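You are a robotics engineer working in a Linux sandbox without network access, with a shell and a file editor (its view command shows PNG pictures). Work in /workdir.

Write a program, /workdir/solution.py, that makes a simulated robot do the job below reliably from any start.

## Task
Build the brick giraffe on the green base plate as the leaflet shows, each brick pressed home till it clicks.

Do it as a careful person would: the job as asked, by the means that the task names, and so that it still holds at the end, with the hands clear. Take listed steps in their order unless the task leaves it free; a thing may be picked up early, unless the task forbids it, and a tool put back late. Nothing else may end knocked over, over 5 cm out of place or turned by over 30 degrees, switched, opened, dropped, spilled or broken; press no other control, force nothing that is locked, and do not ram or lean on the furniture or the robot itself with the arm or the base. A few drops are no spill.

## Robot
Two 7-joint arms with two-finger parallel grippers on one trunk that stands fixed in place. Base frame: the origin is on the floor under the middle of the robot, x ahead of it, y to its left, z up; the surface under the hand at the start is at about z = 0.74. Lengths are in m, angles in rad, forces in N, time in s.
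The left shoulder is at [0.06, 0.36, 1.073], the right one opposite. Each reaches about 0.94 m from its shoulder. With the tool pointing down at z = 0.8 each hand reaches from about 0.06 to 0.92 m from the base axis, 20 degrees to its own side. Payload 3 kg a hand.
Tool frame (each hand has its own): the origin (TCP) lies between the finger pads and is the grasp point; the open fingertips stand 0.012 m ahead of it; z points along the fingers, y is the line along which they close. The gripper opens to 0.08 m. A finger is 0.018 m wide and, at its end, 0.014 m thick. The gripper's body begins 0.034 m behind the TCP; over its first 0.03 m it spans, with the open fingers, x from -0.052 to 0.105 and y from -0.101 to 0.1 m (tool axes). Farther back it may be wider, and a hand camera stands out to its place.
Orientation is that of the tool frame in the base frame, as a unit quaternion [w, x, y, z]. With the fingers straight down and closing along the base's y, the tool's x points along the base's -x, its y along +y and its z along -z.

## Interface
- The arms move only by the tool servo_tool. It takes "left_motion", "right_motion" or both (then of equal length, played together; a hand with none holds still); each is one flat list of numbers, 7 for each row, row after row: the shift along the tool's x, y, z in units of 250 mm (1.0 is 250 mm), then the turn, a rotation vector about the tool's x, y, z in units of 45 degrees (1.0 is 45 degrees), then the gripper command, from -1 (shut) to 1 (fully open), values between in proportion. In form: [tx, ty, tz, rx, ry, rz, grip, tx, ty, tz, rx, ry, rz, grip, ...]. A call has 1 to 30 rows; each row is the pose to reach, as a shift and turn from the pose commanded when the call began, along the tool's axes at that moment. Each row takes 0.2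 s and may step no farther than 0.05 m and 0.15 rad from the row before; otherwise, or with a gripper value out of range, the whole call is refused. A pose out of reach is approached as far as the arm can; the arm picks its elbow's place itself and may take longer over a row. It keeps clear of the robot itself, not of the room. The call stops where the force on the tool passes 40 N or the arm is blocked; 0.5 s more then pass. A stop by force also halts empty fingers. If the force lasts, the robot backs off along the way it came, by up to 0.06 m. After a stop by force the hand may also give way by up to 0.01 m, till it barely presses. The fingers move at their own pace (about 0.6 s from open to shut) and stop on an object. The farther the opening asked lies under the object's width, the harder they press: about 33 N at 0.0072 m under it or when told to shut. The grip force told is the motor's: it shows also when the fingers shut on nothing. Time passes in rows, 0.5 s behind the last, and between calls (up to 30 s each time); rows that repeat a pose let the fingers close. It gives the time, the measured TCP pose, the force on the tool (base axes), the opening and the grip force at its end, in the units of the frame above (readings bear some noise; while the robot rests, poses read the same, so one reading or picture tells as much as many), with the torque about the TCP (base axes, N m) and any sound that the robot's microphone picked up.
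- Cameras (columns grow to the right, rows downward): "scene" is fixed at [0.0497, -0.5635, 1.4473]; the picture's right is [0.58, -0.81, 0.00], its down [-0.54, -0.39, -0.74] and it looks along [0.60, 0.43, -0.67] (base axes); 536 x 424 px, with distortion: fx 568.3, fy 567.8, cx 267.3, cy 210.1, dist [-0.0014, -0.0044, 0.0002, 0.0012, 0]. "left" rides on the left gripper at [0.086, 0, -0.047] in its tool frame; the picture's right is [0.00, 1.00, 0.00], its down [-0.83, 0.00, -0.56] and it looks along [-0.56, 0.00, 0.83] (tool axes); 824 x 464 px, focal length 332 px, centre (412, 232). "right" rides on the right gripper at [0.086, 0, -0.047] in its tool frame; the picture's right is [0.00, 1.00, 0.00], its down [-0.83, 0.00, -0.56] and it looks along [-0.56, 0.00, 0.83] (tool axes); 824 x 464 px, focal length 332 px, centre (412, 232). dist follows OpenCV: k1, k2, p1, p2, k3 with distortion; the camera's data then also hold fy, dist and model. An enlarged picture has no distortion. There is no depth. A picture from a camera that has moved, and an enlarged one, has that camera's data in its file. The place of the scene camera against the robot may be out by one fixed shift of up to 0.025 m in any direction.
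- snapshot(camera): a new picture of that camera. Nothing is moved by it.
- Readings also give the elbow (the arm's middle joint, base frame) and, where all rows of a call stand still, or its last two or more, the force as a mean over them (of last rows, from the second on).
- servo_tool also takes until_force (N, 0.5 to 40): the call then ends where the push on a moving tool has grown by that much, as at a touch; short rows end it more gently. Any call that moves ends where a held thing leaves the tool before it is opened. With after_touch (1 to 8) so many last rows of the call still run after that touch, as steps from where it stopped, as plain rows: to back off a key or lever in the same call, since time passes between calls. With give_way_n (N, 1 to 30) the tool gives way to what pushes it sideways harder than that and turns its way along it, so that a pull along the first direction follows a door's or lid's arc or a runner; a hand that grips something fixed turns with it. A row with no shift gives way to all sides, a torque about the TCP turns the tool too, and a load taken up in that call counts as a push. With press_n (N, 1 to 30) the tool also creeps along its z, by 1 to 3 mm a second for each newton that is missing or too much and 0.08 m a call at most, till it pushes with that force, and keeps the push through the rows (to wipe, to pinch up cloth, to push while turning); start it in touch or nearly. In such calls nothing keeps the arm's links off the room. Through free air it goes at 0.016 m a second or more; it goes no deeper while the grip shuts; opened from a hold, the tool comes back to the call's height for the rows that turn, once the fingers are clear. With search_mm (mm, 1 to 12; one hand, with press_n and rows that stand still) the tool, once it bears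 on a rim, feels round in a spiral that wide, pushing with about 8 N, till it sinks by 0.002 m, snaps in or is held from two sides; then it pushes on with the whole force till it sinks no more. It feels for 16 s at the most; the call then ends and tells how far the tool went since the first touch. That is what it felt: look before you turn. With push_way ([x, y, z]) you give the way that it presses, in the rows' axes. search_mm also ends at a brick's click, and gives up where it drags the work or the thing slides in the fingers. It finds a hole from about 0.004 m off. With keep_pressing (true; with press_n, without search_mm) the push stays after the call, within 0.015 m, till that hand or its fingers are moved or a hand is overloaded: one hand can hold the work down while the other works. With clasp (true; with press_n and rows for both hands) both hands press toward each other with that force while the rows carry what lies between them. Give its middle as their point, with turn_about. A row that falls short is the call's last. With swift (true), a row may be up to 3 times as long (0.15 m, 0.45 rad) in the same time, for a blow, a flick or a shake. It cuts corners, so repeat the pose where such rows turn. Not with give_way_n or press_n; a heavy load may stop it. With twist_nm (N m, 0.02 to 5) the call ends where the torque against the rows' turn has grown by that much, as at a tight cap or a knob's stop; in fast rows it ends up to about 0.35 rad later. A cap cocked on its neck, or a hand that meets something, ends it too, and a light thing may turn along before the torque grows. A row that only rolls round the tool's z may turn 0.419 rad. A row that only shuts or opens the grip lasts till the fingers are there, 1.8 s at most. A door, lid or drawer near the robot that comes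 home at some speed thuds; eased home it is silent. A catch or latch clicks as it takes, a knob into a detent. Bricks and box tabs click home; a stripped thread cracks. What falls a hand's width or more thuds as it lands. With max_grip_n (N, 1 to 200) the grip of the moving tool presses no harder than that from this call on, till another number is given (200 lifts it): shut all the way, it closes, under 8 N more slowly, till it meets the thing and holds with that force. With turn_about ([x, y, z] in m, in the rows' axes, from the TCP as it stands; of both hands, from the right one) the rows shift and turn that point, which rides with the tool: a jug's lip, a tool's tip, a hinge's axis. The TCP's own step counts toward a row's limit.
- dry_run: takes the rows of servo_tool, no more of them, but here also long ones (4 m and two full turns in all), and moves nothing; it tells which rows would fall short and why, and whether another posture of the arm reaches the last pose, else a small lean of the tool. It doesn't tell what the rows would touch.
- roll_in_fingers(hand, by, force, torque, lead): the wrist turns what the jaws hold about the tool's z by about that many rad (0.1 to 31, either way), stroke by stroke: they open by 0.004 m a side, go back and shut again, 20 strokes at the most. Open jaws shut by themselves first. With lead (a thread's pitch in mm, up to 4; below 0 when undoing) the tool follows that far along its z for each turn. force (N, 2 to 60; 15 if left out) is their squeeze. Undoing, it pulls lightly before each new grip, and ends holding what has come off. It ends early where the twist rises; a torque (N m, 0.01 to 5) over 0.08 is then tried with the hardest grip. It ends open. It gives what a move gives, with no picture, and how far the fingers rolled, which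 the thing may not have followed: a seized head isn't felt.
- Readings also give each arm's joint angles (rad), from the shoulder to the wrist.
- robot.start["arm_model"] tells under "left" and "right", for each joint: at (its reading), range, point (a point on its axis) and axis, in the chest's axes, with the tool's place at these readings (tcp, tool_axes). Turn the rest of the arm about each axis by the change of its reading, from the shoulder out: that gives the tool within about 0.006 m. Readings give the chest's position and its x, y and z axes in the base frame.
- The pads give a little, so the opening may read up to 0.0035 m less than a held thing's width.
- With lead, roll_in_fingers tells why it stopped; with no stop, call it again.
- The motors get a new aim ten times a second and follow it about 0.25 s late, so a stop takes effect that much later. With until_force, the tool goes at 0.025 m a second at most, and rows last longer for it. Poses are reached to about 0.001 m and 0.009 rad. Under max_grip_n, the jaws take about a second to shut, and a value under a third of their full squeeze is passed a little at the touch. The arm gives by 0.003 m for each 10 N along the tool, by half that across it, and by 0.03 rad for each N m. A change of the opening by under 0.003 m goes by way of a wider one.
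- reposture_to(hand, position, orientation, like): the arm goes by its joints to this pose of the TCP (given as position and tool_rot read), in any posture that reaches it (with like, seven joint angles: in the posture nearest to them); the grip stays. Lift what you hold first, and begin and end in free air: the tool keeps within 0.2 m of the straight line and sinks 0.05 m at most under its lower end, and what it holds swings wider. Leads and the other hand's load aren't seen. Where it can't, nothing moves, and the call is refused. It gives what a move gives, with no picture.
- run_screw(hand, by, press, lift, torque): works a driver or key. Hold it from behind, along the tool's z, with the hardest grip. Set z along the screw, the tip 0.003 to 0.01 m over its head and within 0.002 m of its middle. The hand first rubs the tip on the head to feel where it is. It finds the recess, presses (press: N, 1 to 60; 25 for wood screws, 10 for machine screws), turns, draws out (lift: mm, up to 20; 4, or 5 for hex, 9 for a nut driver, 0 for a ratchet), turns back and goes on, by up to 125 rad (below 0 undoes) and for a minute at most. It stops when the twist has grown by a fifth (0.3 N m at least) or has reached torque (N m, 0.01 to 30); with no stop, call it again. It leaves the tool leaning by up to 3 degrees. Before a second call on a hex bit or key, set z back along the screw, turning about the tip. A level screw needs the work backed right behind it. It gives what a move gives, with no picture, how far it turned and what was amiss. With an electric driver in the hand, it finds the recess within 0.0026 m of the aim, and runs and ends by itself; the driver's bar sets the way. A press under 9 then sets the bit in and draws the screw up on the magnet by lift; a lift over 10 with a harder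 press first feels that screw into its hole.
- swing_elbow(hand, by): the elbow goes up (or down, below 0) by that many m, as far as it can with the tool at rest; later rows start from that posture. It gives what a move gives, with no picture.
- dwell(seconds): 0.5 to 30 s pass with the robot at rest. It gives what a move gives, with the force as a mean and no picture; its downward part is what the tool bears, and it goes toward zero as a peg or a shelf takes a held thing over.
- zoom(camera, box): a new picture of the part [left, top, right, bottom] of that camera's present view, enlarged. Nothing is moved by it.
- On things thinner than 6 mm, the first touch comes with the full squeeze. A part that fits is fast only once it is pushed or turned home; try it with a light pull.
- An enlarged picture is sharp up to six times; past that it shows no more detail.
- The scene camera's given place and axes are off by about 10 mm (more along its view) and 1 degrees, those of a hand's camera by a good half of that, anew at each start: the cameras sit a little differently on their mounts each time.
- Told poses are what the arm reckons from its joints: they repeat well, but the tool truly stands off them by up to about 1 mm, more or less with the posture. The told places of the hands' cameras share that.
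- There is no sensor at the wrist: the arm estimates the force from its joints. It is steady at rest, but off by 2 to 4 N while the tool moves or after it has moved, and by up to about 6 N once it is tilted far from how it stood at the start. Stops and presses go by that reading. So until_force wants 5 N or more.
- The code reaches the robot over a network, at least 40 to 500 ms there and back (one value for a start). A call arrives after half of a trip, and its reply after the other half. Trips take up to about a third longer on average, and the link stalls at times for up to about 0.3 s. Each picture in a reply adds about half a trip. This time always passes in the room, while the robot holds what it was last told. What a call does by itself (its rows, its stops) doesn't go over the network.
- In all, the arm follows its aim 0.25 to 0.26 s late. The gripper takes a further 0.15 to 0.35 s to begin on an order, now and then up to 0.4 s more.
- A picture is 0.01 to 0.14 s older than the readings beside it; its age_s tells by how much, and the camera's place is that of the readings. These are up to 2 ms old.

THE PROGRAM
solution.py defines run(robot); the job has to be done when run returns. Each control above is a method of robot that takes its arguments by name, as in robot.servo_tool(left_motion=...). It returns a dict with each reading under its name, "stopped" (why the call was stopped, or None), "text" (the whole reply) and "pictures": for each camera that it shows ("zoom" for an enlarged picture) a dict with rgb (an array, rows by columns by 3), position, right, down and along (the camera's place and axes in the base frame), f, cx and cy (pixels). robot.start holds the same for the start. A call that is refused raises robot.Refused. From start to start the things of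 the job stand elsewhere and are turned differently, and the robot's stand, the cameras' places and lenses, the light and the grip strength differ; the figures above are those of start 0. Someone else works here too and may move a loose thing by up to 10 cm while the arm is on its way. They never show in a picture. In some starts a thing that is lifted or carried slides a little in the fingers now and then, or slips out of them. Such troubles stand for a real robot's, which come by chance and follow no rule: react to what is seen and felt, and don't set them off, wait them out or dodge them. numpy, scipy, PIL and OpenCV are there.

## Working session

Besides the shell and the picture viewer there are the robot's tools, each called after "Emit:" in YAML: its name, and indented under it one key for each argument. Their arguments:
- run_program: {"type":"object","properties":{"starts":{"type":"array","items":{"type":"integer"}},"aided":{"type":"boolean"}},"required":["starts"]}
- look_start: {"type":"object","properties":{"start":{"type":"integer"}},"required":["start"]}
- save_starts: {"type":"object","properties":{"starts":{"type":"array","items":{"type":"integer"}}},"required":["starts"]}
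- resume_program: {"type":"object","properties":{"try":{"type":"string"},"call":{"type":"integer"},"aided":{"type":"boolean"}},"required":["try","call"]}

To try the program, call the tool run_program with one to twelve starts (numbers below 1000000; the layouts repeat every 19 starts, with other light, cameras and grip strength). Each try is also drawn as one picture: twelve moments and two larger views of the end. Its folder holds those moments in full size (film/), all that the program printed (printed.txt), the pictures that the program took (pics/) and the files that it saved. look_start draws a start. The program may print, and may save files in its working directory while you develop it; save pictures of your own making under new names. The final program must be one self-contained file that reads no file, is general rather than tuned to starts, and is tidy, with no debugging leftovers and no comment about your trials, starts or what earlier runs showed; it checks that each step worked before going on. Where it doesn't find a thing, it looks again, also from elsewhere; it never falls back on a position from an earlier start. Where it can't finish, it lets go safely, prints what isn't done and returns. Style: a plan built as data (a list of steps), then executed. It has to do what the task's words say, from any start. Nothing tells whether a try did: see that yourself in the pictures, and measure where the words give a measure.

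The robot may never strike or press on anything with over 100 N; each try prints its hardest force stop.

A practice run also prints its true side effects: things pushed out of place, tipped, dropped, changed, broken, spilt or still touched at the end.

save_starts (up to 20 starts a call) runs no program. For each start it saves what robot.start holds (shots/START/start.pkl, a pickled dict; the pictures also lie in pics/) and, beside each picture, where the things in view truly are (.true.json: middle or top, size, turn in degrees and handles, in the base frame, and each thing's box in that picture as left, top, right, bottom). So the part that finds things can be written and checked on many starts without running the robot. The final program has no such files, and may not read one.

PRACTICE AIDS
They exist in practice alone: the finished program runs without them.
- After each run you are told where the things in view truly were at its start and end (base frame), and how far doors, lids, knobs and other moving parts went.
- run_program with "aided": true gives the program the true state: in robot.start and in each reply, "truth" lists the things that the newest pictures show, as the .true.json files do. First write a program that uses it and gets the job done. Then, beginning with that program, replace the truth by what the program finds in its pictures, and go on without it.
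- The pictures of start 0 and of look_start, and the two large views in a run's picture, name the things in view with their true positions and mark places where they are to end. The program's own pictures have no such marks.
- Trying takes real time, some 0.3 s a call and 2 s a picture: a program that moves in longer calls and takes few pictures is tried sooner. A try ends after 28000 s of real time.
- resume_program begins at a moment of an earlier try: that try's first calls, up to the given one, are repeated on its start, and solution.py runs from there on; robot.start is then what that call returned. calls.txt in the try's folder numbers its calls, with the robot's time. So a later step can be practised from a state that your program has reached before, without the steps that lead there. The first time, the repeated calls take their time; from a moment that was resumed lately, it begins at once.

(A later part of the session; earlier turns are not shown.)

```bash
cd /workdir; ls; ls runs; wc -l dev/src/*.py; cat dev/mk.sh; cat dev/src/a_shapes.py
```

```text
dev
pics
runs
shots
solution.py
start0
002_start7
003_start7
004_start7
005_start7
006_start7
007_start0
007_start12
007_start5
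008_start0
008_start1
008_start10
008_start12
008_start13
008_start16
008_start2
008_start3
008_start4
008_start5
008_start6
008_start8
009_start12
010_start0
010_start1
010_start11
010_start14
010_start3
010_start4
010_start7
010_start9
011_start7
012_start1
012_start10
012_start13
012_start14
012_start2
012_start6
  276 dev/src/a_shapes.py
  255 dev/src/b_vision.py
  193 dev/src/c_find.py
  176 dev/src/d_hand.py
  213 dev/src/e_scene.py
  237 dev/src/f_planner.py
  386 dev/src/g_builder.py
 1736 total
#!/bin/bash
cd /workdir
if [ "$1" = final ]; then cat dev/src/*.py > solution.py; else cat dev/src/*.py dev/dbg.py $1 > solution.py; fi
python3 -c "import ast;ast.parse(open('solution.py').read())" && wc -l solution.py
"""Builds the leaflet's brick giraffe on the green base plate.

The hand cameras are calibrated on the plate's studs, every brick is found by fitting its edges to
the pictures, and the plan (a list of steps) is carried out brick by brick: look, grip, measure the
brick in the hand against the model built so far, press it home, and check that it sits.
"""
import contextlib
import functools
from collections import Counter, namedtuple
from itertools import islice, product

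import cv2
import numpy as np
from scipy.optimize import least_squares
from scipy.spatial import ConvexHull, cKDTree
from scipy.spatial.transform import Rotation

# ---------------------------------------------------------------------------------- the bricks

PITCH = 0.016
LAYER = 0.0192
PLATE_THICKNESS = 0.0066
PLAY = 0.00025
STUD_HEIGHT = 0.0042
STUD_RADIUS = 0.00463
BORE_RADIUS = 0.00286
SLOPE_LIP = 0.0067
HORN_RADIUS, HORN_CHAMFER = 0.0078, 0.0004
WALL = 0.003
TUBE_RADII = (0.0046, 0.0062)

# Studs along x, studs along y, and the form. A slope has its studs at -x and falls toward +x.
KINDS = {
    "2x2": (2, 2, "block"),
    "2x3": (3, 2, "block"),
    "2x6": (6, 2, "block"),
    "2x2 slope": (2, 2, "slope"),
    "2x3 slope": (3, 2, "slope"),
    "horn": (1, 1, "round"),
    "plate": (10, 6, "block"),
}

# ------------------------------------------------------------------------------------ the plan

# The leaflet's step, the brick, and its middle in the columns, rows and layers of the view from
# above (column 0 at the tail, row 0 at the bottom), with its turn in degrees and the place along
# its length where the fingers take it so as to press amid the studs that it covers.
Step = namedtuple("Step", "number colour kind column row layer turn grip", defaults=(0, 0.0))
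PLAN = [
    Step(2, "black", "2x2", 1.5, 2.5, 0),
    Step(2, "black", "2x2", 5.5, 2.5, 0),
    Step(2, "light green", "2x2", 8.5, 0.5, 0),
    Step(3, "yellow", "2x2", 1.5, 2.5, 1),
    Step(3, "yellow", "2x2", 5.5, 2.5, 1),
    Step(4, "yellow", "2x2", 1.5, 2.5, 2),
    Step(4, "yellow", "2x2", 5.5, 2.5, 2),
    Step(5, "yellow", "2x6", 3.5, 2.5, 3),
    Step(6, "yellow", "2x2", 5.5, 2.5, 4),
    Step(6, "brown", "2x2", 3.5, 2.5, 4),
    Step(6, "yellow", "2x2 slope", 1.5, 2.5, 4, 180),
    Step(7, "brown", "2x2", 5.5, 2.5, 5),
    Step(7, "yellow", "2x2 slope", 3.5, 2.5, 5, 180),
    Step(8, "yellow", "2x2", 5.5, 2.5, 6),
    Step(8, "brown", "2x2", 5.5, 2.5, 7),
    Step(9, "yellow", "2x2", 5.5, 2.5, 8),
    Step(9, "yellow", "2x3", 6, 2.5, 9, 0, -0.008),
    Step(10, "yellow", "2x3 slope", 6, 2.5, 10),
    Step(11, "black", "horn", 5, 2, 11),
    Step(11, "black", "horn", 5, 3, 11),
]

# --------------------------------------------------------------------- poses (4 x 4 matrices)


def frame(rotation=None, position=(0, 0, 0)):
    T = np.eye(4)
    if rotation is not None:
        T[:3, :3] = rotation
    T[:3, 3] = position
    return T


def shift(x=0.0, y=0.0, z=0.0):
    return frame(None, (x, y, z))


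def turn(x=0.0, y=0.0, z=0.0):
    return frame(Rotation.from_rotvec((x, y, z)).as_matrix())


def upright(x, y, z, yaw):
    return shift(x, y, z) @ turn(z=yaw)


def inverse(T):
    return frame(T[:3, :3].T, -T[:3, :3].T @ T[:3, 3])


def apply(T, points):
    return np.asarray(points) @ T[:3, :3].T + T[:3, 3]


def rotvec(T):
    return Rotation.from_matrix(T[:3, :3]).as_rotvec()


def heading(T):
    """The turn about the vertical, read from the y axis so that a pitch does not matter."""
    return np.arctan2(-T[0, 1], T[1, 1])


def wrap(angle):
    return (angle + np.pi) % (2 * np.pi) - np.pi


def gap(A, B):
    """The level distance between two poses."""
    return np.linalg.norm(A[:2, 3] - B[:2, 3])


def seat(step):
    """The pose of a step's brick (the middle of its foot) in the plate's frame."""
    return upright((step.column - 4.5) * PITCH, (step.row - 2.5) * PITCH,
                   PLATE_THICKNESS + step.layer * LAYER, np.radians(step.turn))


# -------------------------------------------------------------------------------------- shapes

# Edge samples (points, tangents, the length each stands for), convex solids as sets of planes,
# the feet of round bodies, whose outline depends on the view, and the corners of the hull.
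Shape = namedtuple("Shape", "points tangents lengths solids rounds corners")


def solid(corners):
    planes = np.unique(np.round(ConvexHull(corners).equations, 6), axis=0)
    return np.resize(planes, (14, 4))


def box_corners(xs, ys, zs):
    return np.array([(x, y, z) for x in xs for y in ys for z in zs], float)


def circle(x, y, z, radius, count):
    angles = np.arange(count) * 2 * np.pi / count
    out = np.column_stack([np.cos(angles), np.sin(angles), np.zeros(count)])
    return (np.array([x, y, z]) + radius * out, np.cross([0, 0, 1], out),
            np.full(count, 2 * np.pi * radius / count))


def segment(a, b):
    a, b = np.array(a, float), np.array(b, float)
    length = np.linalg.norm(b - a)
    count = max(2, round(length / 0.0025))
    along = (np.arange(count)[:, None] + 0.5) / count
    return a + along * (b - a), np.tile((b - a) / length, (count, 1)), np.full(count, length / count)


def post(x, y, radius, low, high):
    return np.vstack([circle(x, y, z, radius, 12)[0] for z in (low, high)])


def half_size(kind):
    columns, rows, form = KINDS[kind]
    if form == "round":
        return np.array([HORN_RADIUS, HORN_RADIUS])
    return np.array([columns, rows]) * PITCH / 2 - PLAY


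def underside(kind):
    """The edges of a brick's hollow."""
    columns, _, form = KINDS[kind]
    if form == "round":
        return [circle(0, 0, 0, STUD_RADIUS, 12)]
    mouth = np.array([(-1, -1, 0), (1, -1, 0), (1, 1, 0), (-1, 1, 0)]) * np.r_[half_size(kind) - WALL, 0]
    return ([segment(p, q) for p, q in zip(mouth, np.roll(mouth, 1, 0))]
            + [circle((k - columns / 2) * PITCH, 0, 0, radius, 14) for k in range(1, columns) for radius in TUBE_RADII])


@functools.cache
def shape_of(kind):
    columns, rows, form = KINDS[kind]
    a, b = half_size(kind)
    top, edges = (PLATE_THICKNESS, []) if kind == "plate" else (LAYER, underside(kind))
    chamfer = HORN_CHAMFER if form == "round" else 0
    if form == "round":
        edges += [circle(0, 0, z, r, 36) for z, r in ((chamfer, a), (top - chamfer, a), (top, a - chamfer))]
        bodies = [post(0, 0, a, 0, top - chamfer)]
    else:
        side = [(-a, 0), (a, 0), (a, top), (-a, top)]
        if form == "slope":
            side[2:3] = [(a, SLOPE_LIP), (PITCH - a, top)]
        edges += [segment((x, -b, z), (x, b, z)) for x, z in side]
        edges += [segment((p[0], y, p[1]), (q[0], y, q[1]))
                  for p, q in zip(side, side[1:] + side[:1]) for y in (-b, b)]
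        bodies = [np.array([(x, y, z) for x, z in side for y in (-b, b)])]
    for column in range(1 if form == "slope" else columns):
        for row in range(rows):
            x, y = (column - (columns - 1) / 2) * PITCH, (row - (rows - 1) / 2) * PITCH
            edges += [circle(x, y, top, STUD_RADIUS, 12), circle(x, y, top + STUD_HEIGHT - chamfer, STUD_RADIUS, 12),
                      circle(x, y, top + STUD_HEIGHT, BORE_RADIUS, 10)]
            bodies.append(post(x, y, STUD_RADIUS, top, top + STUD_HEIGHT - chamfer))
    corners = np.vstack(bodies)
    return Shape(*(np.concatenate(part) for part in zip(*edges)), np.array([solid(c) for c in bodies]),
                 np.zeros((1 if form == "round" else 0, 3)), corners[ConvexHull(corners).vertices])


def centre_of(kind):
    """About where a brick's weight lies."""
    if KINDS[kind][2] == "slope":
        return np.array([-0.15 * half_size(kind)[0], 0, 0.48 * LAYER])
    return np.array([0, 0, 0.57 * LAYER])


def resting(kind, attitude):
    """The pose of a brick so turned that has its centre over the origin and touches the level 0."""
    x, y, _ = apply(attitude, centre_of(kind))
    return shift(-x, -y, -apply(attitude, shape_of(kind).corners)[:, 2].min()) @ attitude


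@functools.cache
def fallen_poses(kind):
    """The ways in which a brick can lie other than upright."""
    columns, rows, form = KINDS[kind]
    if form == "slope":
        run = 2 * half_size(kind)[0] - PITCH / 2 - STUD_RADIUS
        incline = np.arctan2(LAYER + STUD_HEIGHT - SLOPE_LIP, run)
        turns = [turn(x=np.pi / 2), turn(x=-np.pi / 2), turn(y=-np.pi / 2), turn(y=np.pi - incline)]
    else:
        turns = [turn(x=np.pi / 2), turn(y=np.pi)] + (columns != rows) * [turn(y=np.pi / 2)]
    return [resting(kind, attitude) for attitude in turns]


def placed(shape, T):
    return Shape(apply(T, shape.points), shape.tangents @ T[:3, :3].T, shape.lengths,
                 shape.solids @ inverse(T), apply(T, shape.rounds), apply(T, shape.corners))


def joined(shapes):
    return Shape(*(np.concatenate(part) for part in zip(*shapes)))


@functools.cache
def model_after(count):
    """The plate with the first count bricks of the plan on it."""
    return joined([shape_of("plate")] + [placed(shape_of(s.kind), seat(s)) for s in PLAN[:count]])


def part_near(shape, point, radius):
    """The shape with only those of its edges that lie near the point."""
    near = np.linalg.norm(shape.points - point, axis=1) < radius
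    return shape._replace(points=shape.points[near], tangents=shape.tangents[near],
                          lengths=shape.lengths[near])


def finger_corners(opening):
    """The tip and the shank of both fingers, in the tool's frame."""
    inner, parts = opening / 2, []
    for side in (-1, 1):
        parts.append(box_corners((-0.0098, 0.0098), side * (inner + np.array([0, 0.0148])), (-0.008, 0.0125)))
        parts.append(np.vstack([
            box_corners((-0.0105, 0.0105), side * (inner + np.array([0, 0.018])), (-0.006,)),
            box_corners((-0.012, 0.012), side * (inner + np.array([0, 0.036])), (-0.04,))]))
    return parts


def unblocked(points, eye, solids):
    """Which of the points no solid hides from the eye."""
    planes = solids.reshape(-1, 4).astype(np.float32)
    height = points.astype(np.float32) @ planes[:, :3].T + (planes[:, 3] + np.float32(1.5e-4))
    rate = (eye - points).astype(np.float32) @ planes[:, :3].T
    rate[rate == 0] = 1e-9
    crossing = (-height / rate).reshape(len(points), *solids.shape[:2])
    entering = rate.reshape(crossing.shape) < 0
    return ~(np.where(entering, crossing, 0).max(2) < np.where(entering, 1, crossing).min(2)).any(1)
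```

```bash
cd /workdir; cat dev/src/b_vision.py
```

```text
# ------------------------------------------------------------------------------------ pictures

Outline = namedtuple("Outline", "points pixels normals lengths")
Fit = namedtuple("Fit", "pose support seen")


class Picture:
    """A hand camera's picture with the camera's pose and what of the hand stands in its way."""

    def __init__(self, data, tool, mount, opening):
        self.rgb = np.asarray(data["rgb"], np.float32)
        self.focal, self.centre = data["f"], np.array([data["cx"], data["cy"]])
        self.size = np.array(self.rgb.shape[1::-1])
        self.tool, self.camera = tool, tool @ mount
        self.fingers = [apply(tool, c) for c in finger_corners(opening)]
        self.blockers = np.array([solid(c) for c in self.fingers])
        self.smooth = cv2.GaussianBlur(self.rgb, (0, 0), 0.7)
        self.directions = {}

    @property
    def eye(self):
        return self.camera[:3, 3]

    def project(self, points):
        local = apply(inverse(self.camera), points)
        return local[..., :2] / np.maximum(local[..., 2:], 0.005) * self.focal + self.centre

    def on_level(self, pixels, z):
        """Where the pixels' rays meet the level z."""
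        flat = (np.asarray(pixels, float) - self.centre) / self.focal
        rays = np.concatenate([flat, np.ones_like(flat[..., :1])], -1) @ self.camera[:3, :3].T
        return self.eye + rays * (z - self.eye[2]) / np.minimum(rays[..., 2:], -0.05)

    def scale(self, point):
        """Pixels to the metre at the point."""
        return self.focal / max((point - self.eye) @ self.camera[:3, 2], 0.02)

    def holds(self, pixels, margin=3):
        return ((pixels >= margin) & (pixels < self.size - margin)).all(-1)

    def silhouette(self, corners):
        mask = np.zeros(self.size[::-1], np.uint8)
        hull = cv2.convexHull(np.round(self.project(corners) * 8).astype(np.int32))
        return cv2.fillConvexPoly(mask, hull, 1, shift=3) > 0

    def free(self):
        """The pixels that the fingers leave free."""
        return ~grown(np.any([self.silhouette(c) for c in self.fingers], 0), round(self.focal / 40))

    def edge_directions(self, shrink):
        """For each pixel the doubled angle of its edge, as a vector no longer than 1."""
        if shrink not in self.directions:
            image = cv2.resize(self.smooth, None, fx=1 / shrink, fy=1 / shrink, interpolation=cv2.INTER_AREA)
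            gx, gy = (cv2.Sobel(image, -1, dx, 1 - dx) / 8 for dx in (1, 0))
            xx, yy, xy = (gx * gx).sum(2), (gy * gy).sum(2), (gx * gy).sum(2)
            floor = 4 * np.percentile(xx + yy, 40) + 4
            self.directions[shrink] = np.dstack([xx - yy, 2 * xy]) / (xx + yy + floor)[..., None]
        return self.directions[shrink]

    def outline(self, shape, T, blockers=()):
        """The edges of the shape at pose T that this picture should show."""
        eye = apply(inverse(T), self.eye)
        edges = [shape[:3]]
        for foot in shape.rounds:
            across = np.cross(eye - foot, [0, 0, 1])
            across *= HORN_RADIUS / np.linalg.norm(across)
            edges += [segment(foot + s * across, foot + s * across + [0, 0, LAYER]) for s in (-1, 1)]
        points, tangents, lengths = (np.concatenate(part) for part in zip(*edges))
        keep = self.holds(self.project(apply(T, points)))
        solids = np.concatenate([shape.solids] + [b @ T for b in (self.blockers, *blockers)])
        keep[keep] = unblocked(points[keep], eye, solids)
        world = apply(T, points[keep])
        pixels = self.project(world)
        along = self.project(world + 1e-4 * tangents[keep] @ T[:3, :3].T) - pixels
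        span = np.linalg.norm(along, axis=1) + 1e-9
        seen = lengths[keep] * np.minimum(span / 1e-4 / self.scale(T[:3, 3] + shape.points.mean(0) @ T[:3, :3].T), 1)
        return Outline(world, pixels, along[:, ::-1] * [1, -1] / span[:, None], seen)

    def nearest_edges(self, outline, reach):
        """How far along its normal each sample finds an edge, in pixels, and that edge's contrast."""
        steps = np.arange(-np.ceil(reach) - 1, np.ceil(reach) + 1.25, 0.5)
        profile = 0
        for aside in (-1.2, 0, 1.2):
            start = outline.pixels + aside * outline.normals[:, ::-1] * [1, -1]
            grid = (start[:, None] + steps[:, None] * outline.normals[:, None]).astype(np.float32)
            profile = profile + cv2.remap(self.smooth, grid, None, cv2.INTER_CUBIC, None, cv2.BORDER_REPLICATE) / 3
        slope, steps = np.linalg.norm(profile[:, 2:] - profile[:, :-2], axis=2), steps[2:-2]
        before, here, after = slope[:, :-2], slope[:, 1:-1], slope[:, 2:]
        merit = np.where((here > before) & (here >= after), here * np.exp(-1.4 * (steps / reach) ** 2), 0)
        best = np.arange(len(merit)), merit.argmax(1)
        bend = np.minimum(before[best] - 2 * here[best] + after[best], -1e-6)
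        offset = steps[best[1]] + np.clip(0.25 * (before[best] - after[best]) / bend, -0.25, 0.25)
        return offset, np.where(merit[best] > 0, here[best], 0)

    def support(self, outline):
        """How well the picture bears the outline out: about 0 by chance, toward 1 at best."""
        if len(outline.pixels) < 10:
            return 0.0
        shrink = self.shrink_for(outline.points.mean(0), 4000)
        grid = ((outline.pixels[:, None] + 0.5) / shrink - 0.5).astype(np.float32)
        found = cv2.remap(self.edge_directions(shrink), grid, None, cv2.INTER_LINEAR)[:, 0]
        return float(np.average((found * doubled(outline.normals)).sum(1), weights=outline.lengths + 1e-9))

    def shrink_for(self, point, scale):
        return max(1, round(self.scale(point) / scale))


def grown(mask, radius):
    disc = cv2.getStructuringElement(cv2.MORPH_ELLIPSE, (2 * radius + 1, 2 * radius + 1))
    return cv2.dilate(mask.astype(np.uint8), disc) > 0


def doubled(normals):
    return np.column_stack([normals[:, 0] ** 2 - normals[:, 1] ** 2, 2 * normals[:, 0] * normals[:, 1]])


# ---------------------------------------------------------------- fitting shapes to pictures

# How far a fit may plausibly stray from its first guess: turns about x, y, z, shifts along them.
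STANDING = np.array([1e-5, 1e-5, 0.2, 0.02, 0.02, 0.003])
LYING = np.array([0.005, 0.005, 0.2, 0.02, 0.02, 0.01])
ANYHOW = np.array([0.1, 0.1, 0.1, 0.01, 0.01, 0.01])
CONVINCING = 0.7


def match(picture, shape, T, radius, blockers=()):
    """Slides the outline over the picture; gives its best merit and the level shift that it takes."""
    outline = picture.outline(shape, T, blockers)
    if len(outline.pixels) < 10:
        return -np.inf, T
    middle = outline.points.mean(0)
    shrink = picture.shrink_for(middle, 1500)
    reach = int(np.ceil(radius * picture.scale(middle) / shrink))
    key = shrink, reach
    if key not in picture.directions:
        soft = cv2.GaussianBlur(picture.edge_directions(shrink), (0, 0), 0.6)
        picture.directions[key] = np.pad(soft, ((reach, reach + 2), (reach, reach + 2), (0, 0)))
    side = 2 * reach + 1
    windows = np.lib.stride_tricks.sliding_window_view(picture.directions[key], (side, side), (0, 1))
    u, v = np.round((outline.pixels + 0.5) / shrink - 0.5).astype(int).T
    weights = (doubled(outline.normals) * outline.lengths[:, None]).astype(np.float32)
    merit = sum(np.tensordot(weights[k:k + 200], windows[v[k:k + 200], u[k:k + 200]], 2)
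                for k in range(0, len(u), 200))
    row, column = np.unravel_index(merit.argmax(), merit.shape)
    pixel = picture.project(middle) + shrink * (np.array([column, row]) - reach)
    return merit.max() - 0.2 * outline.lengths.sum(), shift(*picture.on_level(pixel, middle[2]) - middle) @ T


def refine(picture, shape, start, freedom, blockers=(), reaches=(1.5, 1.2, 0.8, 0.5, 0.4, 0.4)):
    """Moves the shape till its edges lie on the picture's; reaches are in mm."""
    T, stiffness = start, np.diag(freedom ** -2.0)
    if shape is shape_of("horn"):
        stiffness[:3, :3] += 1e8 * np.outer(T[:3, 2], T[:3, 2])
    for reach in reaches:
        outline = picture.outline(shape, T, blockers)
        if len(outline.pixels) < 10:
            return Fit(T, 0.0, 0.0)
        pixels = max(reach * 1e-3 * picture.scale(outline.points.mean(0)), 1.3)
        offset, contrast = picture.nearest_edges(outline, pixels)
        local = apply(inverse(picture.camera), outline.points)
        pull = np.column_stack([outline.normals, -(outline.normals * local[:, :2]).sum(1) / local[:, 2]])
        pull = pull * picture.focal / local[:, 2:] @ picture.camera[:3, :3].T
        jacobian = np.hstack([np.cross(outline.points - T[:3, 3], pull), pull])
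        trust = contrast ** 2 / (contrast ** 2 + 8.0 ** 2) * np.minimum(outline.lengths / 0.0015, 1)
        strayed = np.concatenate([rotvec(T @ inverse(start)), T[:3, 3] - start[:3, 3]])
        change, spread = np.zeros(6), max(0.3 * pixels, 0.35)
        for _ in range(5):
            weights = trust / (spread ** 2 + (offset - jacobian @ change) ** 2)
            change = np.linalg.solve(jacobian.T * weights @ jacobian + stiffness,
                                     jacobian.T * weights @ offset - stiffness @ strayed)
        T = frame((turn(*change[:3]) @ T)[:3, :3], T[:3, 3] + change[3:])
    outline = picture.outline(shape, T, blockers)
    return Fit(T, picture.support(outline), outline.lengths.sum())


def merit_of(fit):
    return (fit.support - 0.3) * fit.seen


def locate(picture, shape, guesses, radius, freedom=STANDING, blockers=(), tries=2):
    """The best fit of the shape within the radius round any of the guessed poses."""
    matches = sorted((match(picture, shape, T, radius, blockers) for T in guesses), key=lambda m: -m[0])
    fits = [refine(picture, shape, match(picture, shape, T, 0.003, blockers)[1], freedom, blockers)
            for _, T in matches[:tries]]
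    return max(fits, key=merit_of)


def on_right_studs(picture, model, fit, freedom, blockers=()):
    """The fit, or one some studs aside if that does better: rows of studs all look alike."""
    for _ in range(4):
        poses = [fit.pose @ shift(x * PITCH, y * PITCH) for x, y in ((1, 0), (-1, 0), (0, 1), (0, -1))]
        pose = max(poses, key=lambda T: picture.support(picture.outline(model, T, blockers)))
        other = refine(picture, model, pose, freedom, blockers)
        if other.support <= fit.support:
            break
        fit = other
    return fit


def with_lean(picture, kind, fit, blockers=()):
    """The fit of a brick, or a clearly better one in which it leans, as on an edge."""
    if fit.support > CONVINCING:
        return fit
    centre = shift(*apply(fit.pose, centre_of(kind)))
    guesses = [centre @ turn(lean * np.cos(a), lean * np.sin(a)) @ inverse(centre) @ fit.pose
               for lean, count in ((0, 1), (0.17, 6), (0.35, 12)) for a in np.arange(count) * 2 * np.pi / count]
    leaning = locate(picture, shape_of(kind), guesses, 0.008, ANYHOW, blockers, tries=4)
    return leaning if leaning.support > fit.support + 0.08 else fit


def turned(T, angles):
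    return [frame((turn(z=a) @ T)[:3, :3], T[:3, 3]) for a in angles]


# ------------------------------------------------------------------------------------- colours

# The range of hue (degrees), saturation and brightness, with the tray's grey taken as white.
COLOURS = {
    "yellow": ((28, 52), (0.64, 1), (0.25, 9)),
    "light green": ((62, 100), (0.42, 1), (0.2, 9)),
    "green": ((115, 160), (0.3, 1), (0.08, 9)),
    "brown": ((5, 29), (0.26, 0.75), (0.08, 0.6)),
    "black": ((0, 360), (0, 0.25), (0, 0.34)),
    "grey": ((0, 360), (0, 0.14), (0.45, 9)),
    "wood": ((25, 55), (0.2, 0.6), (0.35, 9)),
}


def grey_of(picture):
    """The colour of the bright, least coloured part of the picture."""
    pixels = picture.smooth[picture.free][::7]
    pixels = pixels[pixels.max(1) > np.median(pixels.max(1))]
    saturation = 1 - pixels.min(1) / pixels.max(1)
    return np.median(pixels[saturation <= np.percentile(saturation, 20)], 0)


def colour_masks(picture, tint):
    balanced = picture.smooth / np.float32(tint)
    hsv = cv2.cvtColor(balanced / np.percentile(balanced[picture.free][::7].max(1), 70), cv2.COLOR_RGB2HSV)
    return {name: (cv2.inRange(hsv, *np.transpose(np.float32(ranges))) > 0) & picture.free
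            for name, ranges in COLOURS.items()}


def blobs(mask):
    """The pixels of each patch of the mask, largest first."""
    count, labels, stats, _ = cv2.connectedComponentsWithStats(mask.astype(np.uint8))
    return [np.argwhere(labels == k)[:, ::-1] for k in 1 + np.argsort(-stats[1:, 4]) if stats[k, 4] > 30]


def tidy(mask):
    mask = cv2.morphologyEx(mask.astype(np.uint8), cv2.MORPH_OPEN, np.ones((3, 3)))
    return cv2.morphologyEx(mask, cv2.MORPH_CLOSE, np.ones((5, 5))) > 0
```

```bash
cd /workdir; cat dev/src/c_find.py
```

```text
# ------------------------------------------------------------------------------ finding things

TABLE = 0.74
WORKSPACE = np.array([[0.15, -0.8], [1.05, 0.8]])


class Brick:
    """A loose brick; its kind is None where a patch of its colour fits no brick. It is checked once
    it has been looked at closely, and laid_at tells during which step a hand last laid it down."""

    def __init__(self, colour, kind, pose, merit=0.0):
        self.colour, self.kind, self.pose, self.merit = colour, kind, pose, merit
        self.checked, self.laid_at = False, None

    @property
    def stands(self):
        return self.pose[2, 2] > 0.88

    @property
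    def centre(self):
        return apply(self.pose, centre_of(self.kind or "2x2"))

    @property
    def corners(self):
        return apply(self.pose, shape_of(self.kind).corners)

    @contextlib.contextmanager
    def supposed_at(self, pose):
        true, self.pose = self.pose, pose
        yield
        self.pose = true


def symmetry(kind):
    """The least turn about its studs' axis that brings the brick into itself."""
    columns, rows, form = KINDS[kind]
    return 2 * np.pi if form == "slope" else np.pi / 2 if columns == rows else np.pi


def all_turns(kind, rest):
    """The turns about the vertical that it takes to try a brick that rests so."""
    if abs(rest[2, 2]) < 0.99:
        return np.arange(0, 2 * np.pi, 0.0022 / np.linalg.norm(np.r_[half_size(kind), 0.008]))
    return [0.0] if kind == "horn" else np.arange(0, symmetry(kind), 0.0022 / np.linalg.norm(half_size(kind)))


def fills(picture, mask, pixels, kind, pose):
    """Whether the whole brick lies in the picture, has the mask's colour and is not dwarfed by the patch."""
    corners = apply(pose, shape_of(kind).corners)
    inside = picture.silhouette(corners) & picture.free
    return (picture.holds(picture.project(corners), 0).all() and inside.any() and mask[inside].mean() > 0.4
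            and (kind != "horn" or inside.sum() > 0.4 * len(pixels)))


def patch_fits(picture, pixels, kind, rests, floors, blockers):
    """The best fit of a brick to a patch for each way to rest on each floor."""
    shape = shape_of(kind)
    for floor, rest in product(floors, rests):
        patch = picture.on_level(pixels, floor + apply(rest, centre_of(kind))[2])
        extent = max(cv2.minAreaRect(patch[:, :2].astype(np.float32))[1])
        length = np.ptp(apply(rest, shape.corners)[:, :2], axis=0).max()
        if length < 1.3 * extent:
            guesses = [upright(*patch.mean(0)[:2], floor, a) @ rest for a in all_turns(kind, rest)]
            radius = np.clip((extent - length) / 2, 0.008 * min(len(floors), 2), 0.04)
            yield kind, locate(picture, shape, guesses, radius, STANDING, blockers)


def identify(picture, mask, colour, pixels, floors, blockers, closely):
    """The brick that best explains a patch, or None; a close look also allows for fallen ones."""
    def plausible(fits):
        return sorted((f for f in fits if fills(picture, mask, pixels, f[0], f[1].pose)), key=lambda f: -merit_of(f[1]))

    def in_doubt(fits):
        return closely and not (fits and fits[0][1].support > CONVINCING)

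    kinds = {step.kind for step in PLAN if step.colour == colour}
    fits = plausible(f for kind in kinds for f in patch_fits(picture, pixels, kind, [np.eye(4)], floors, blockers))
    if in_doubt(fits):
        fits = plausible(fits + [f for kind in kinds
                                 for f in patch_fits(picture, pixels, kind, fallen_poses(kind), floors, blockers)])
    if in_doubt(fits):
        fits = plausible((kind, with_lean(picture, kind, fit, blockers)) for kind, fit in fits[:4])
    return next((Brick(colour, kind, fit.pose, merit_of(fit)) for kind, fit in fits if fit.support > 0.45), None)


def find_bricks(picture, masks, floors_at, model, focus):
    """All bricks, and other patches of their colours, that the picture shows from steeply above.
    floors_at gives the heights on which a brick at a pixel may rest, model the shape of each brick
    that is built in, and focus the point to look at closely, if any."""
    hidden = np.any([picture.silhouette(shape.corners) for shape in model] + [np.zeros_like(picture.free)], 0)
    hidden = grown(hidden, 1 + round(0.003 * picture.scale(model[-1].corners[0]))) if model else hidden
    blockers, found = [shape.solids[:1] for shape in model], []
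    for colour in {step.colour for step in PLAN}:
        waiting = blobs(tidy(masks[colour] & ~hidden))
        while waiting:
            pixels = waiting.pop()
            floors = floors_at(picture, pixels.mean(0))
            middle = picture.on_level(pixels.mean(0), floors[0] + LAYER / 2)
            offset = middle - picture.eye
            area = len(pixels) / picture.scale(middle) ** 2
            least = 0.00007 if colour == "black" else 0.0004
            if (not least < area < 0.009 or np.linalg.norm(offset[:2]) > -1.1 * offset[2]
                    or (middle[:2] < WORKSPACE[0]).any() or (middle[:2] > WORKSPACE[1]).any()):
                continue
            closely = focus is not None and (np.linalg.norm(pixels - picture.project(focus), axis=1).min()
                                             < 0.035 * picture.scale(focus))
            brick = identify(picture, masks[colour], colour, pixels, floors, blockers, closely)
            if brick is None:
                if picture.holds(pixels, 2).all():
                    spot = picture.on_level(pixels.mean(0), floors[-1] + LAYER / 2)
                    found.append(Brick(colour, None, shift(*spot[:2], floors[-1])))
                continue
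            found.append(brick)
            rest = np.zeros_like(hidden)
            rest[pixels[:, 1], pixels[:, 0]] = True
            rest &= ~grown(picture.silhouette(brick.corners), 2)
            if rest.sum() < 0.9 * len(pixels):
                waiting += blobs(tidy(rest))
    return found


def find_plate(picture, masks, floor, model):
    """The fit of the plate, with what is built on it, to the picture's green, or None."""
    fits = []
    for pixels in blobs(grown(tidy(masks["green"]), 2))[:3]:
        patch = picture.on_level(pixels, floor + PLATE_THICKNESS)[:, :2]
        middle, sides, angle = cv2.minAreaRect(patch.astype(np.float32))
        if 0.13 < max(sides) < 0.22 and 0.07 < min(sides) < 0.14:
            guess = upright(*middle, floor, np.radians(angle + 90 * (sides[0] < sides[1])))
            angles = [a + half for a in np.radians(np.arange(-4.5, 5, 1.5)) for half in (0, np.pi)]
            fit = locate(picture, model, turned(guess, angles), 0.012, LYING)
            fits.append(on_right_studs(picture, model, fit, LYING))
    fits = [fit for fit in fits if fit.support > 0.4]
    return max(fits, key=merit_of) if fits else None


def find_tray(pictures, masks, plate):
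    """The pose of the middle of the tray's floor and its half sides, or None."""
    floor, border = plate[2, 3], []
    for picture, mask in zip(pictures, masks):
        patches = [(picture.on_level(p[::5], floor), p) for p in blobs(tidy(mask["grey"]))[:6]]
        near = [(np.linalg.norm(points - plate[:3, 3], axis=1) < 0.14).sum() for points, _ in patches]
        if not near or max(near) < 100:
            continue
        pixels = patches[np.argmax(near)][1]
        inside = np.zeros_like(mask["grey"])
        inside[pixels[:, 1], pixels[:, 0]] = True
        edge = inside & grown(~inside, 1) & grown(tidy(mask["wood"]) & ~grown(mask["yellow"], 4), 4)
        points = picture.on_level(np.argwhere(edge)[:, ::-1], floor)
        border.append(points[np.linalg.norm(points - picture.eye, axis=1) < 0.65, :2])
    if sum(map(len, border)) < 300:
        return None
    border = np.vstack(border)

    def best_sides(yaw):
        local = border @ turn(z=yaw)[:2, :2]
        sides, votes = [], 0
        for values, middle in zip(local.T, plate[:2, 3] @ turn(z=yaw)[:2, :2]):
            for sign in (-1, 1):
                counts, bins = np.histogram(sign * (values - middle), np.arange(0.04, 0.8, 0.002))
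                counts = np.convolve(counts, [1, 2, 1], "same")
                sides.append(middle + sign * (bins[counts.argmax()] + 0.001))
                votes += counts.max()
        return votes, yaw, np.reshape(sides, (2, 2))

    _, yaw, sides = max((best_sides(a) for a in np.radians(np.arange(-40, 40, 0.25))), key=lambda found: found[0])
    return turn(z=yaw) @ shift(*sides.mean(1), floor), np.diff(sides)[:, 0] / 2


def find_leaflet(pictures, masks, tray, half):
    """The pose of the middle of the leaflet's foot behind the tray and its half width, or None."""
    xs, ys = half[0] + np.arange(0.012, 0.2, 0.002), np.arange(-half[1] - 0.2, half[1] + 0.2, 0.004)
    grid = apply(tray, box_corners(xs, ys, (0,))).reshape(len(xs), len(ys), 3)
    foot = []
    for picture, mask in zip(pictures, masks):
        pixels = picture.project(grid).astype(np.float32)
        paper = cv2.remap(tidy(mask["grey"]).astype(np.uint8), pixels, None, cv2.INTER_NEAREST) > 0
        foot += [grid[paper[:, k].argmax(), k, :2] for k in range(len(ys)) if paper[1:, k].any() and not paper[0, k]]
    if len(foot) < 40:
        return None
    foot, lines = np.array(foot), []
    for yaw in heading(tray) + np.radians(np.arange(-30, 30, 0.5)):
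        depth, along = (foot @ turn(z=yaw)[:2, :2]).T
        counts, bins = np.histogram(depth, np.arange(depth.min(), depth.max() + 0.012, 0.004))
        middle = bins[np.convolve(counts, [1, 1, 1], "same").argmax()] + 0.002
        on_line = abs(depth - middle) < 0.006
        lines.append((on_line.sum(), yaw, np.median(depth[on_line]), np.percentile(along[on_line], [1, 99])))
    _, yaw, depth, ends = max(lines, key=lambda line: line[0])
    if ends[1] - ends[0] < 0.25:
        return None
    return turn(z=yaw) @ shift(depth, ends.mean(), tray[2, 3]), (ends[1] - ends[0]) / 2 + 0.01
```

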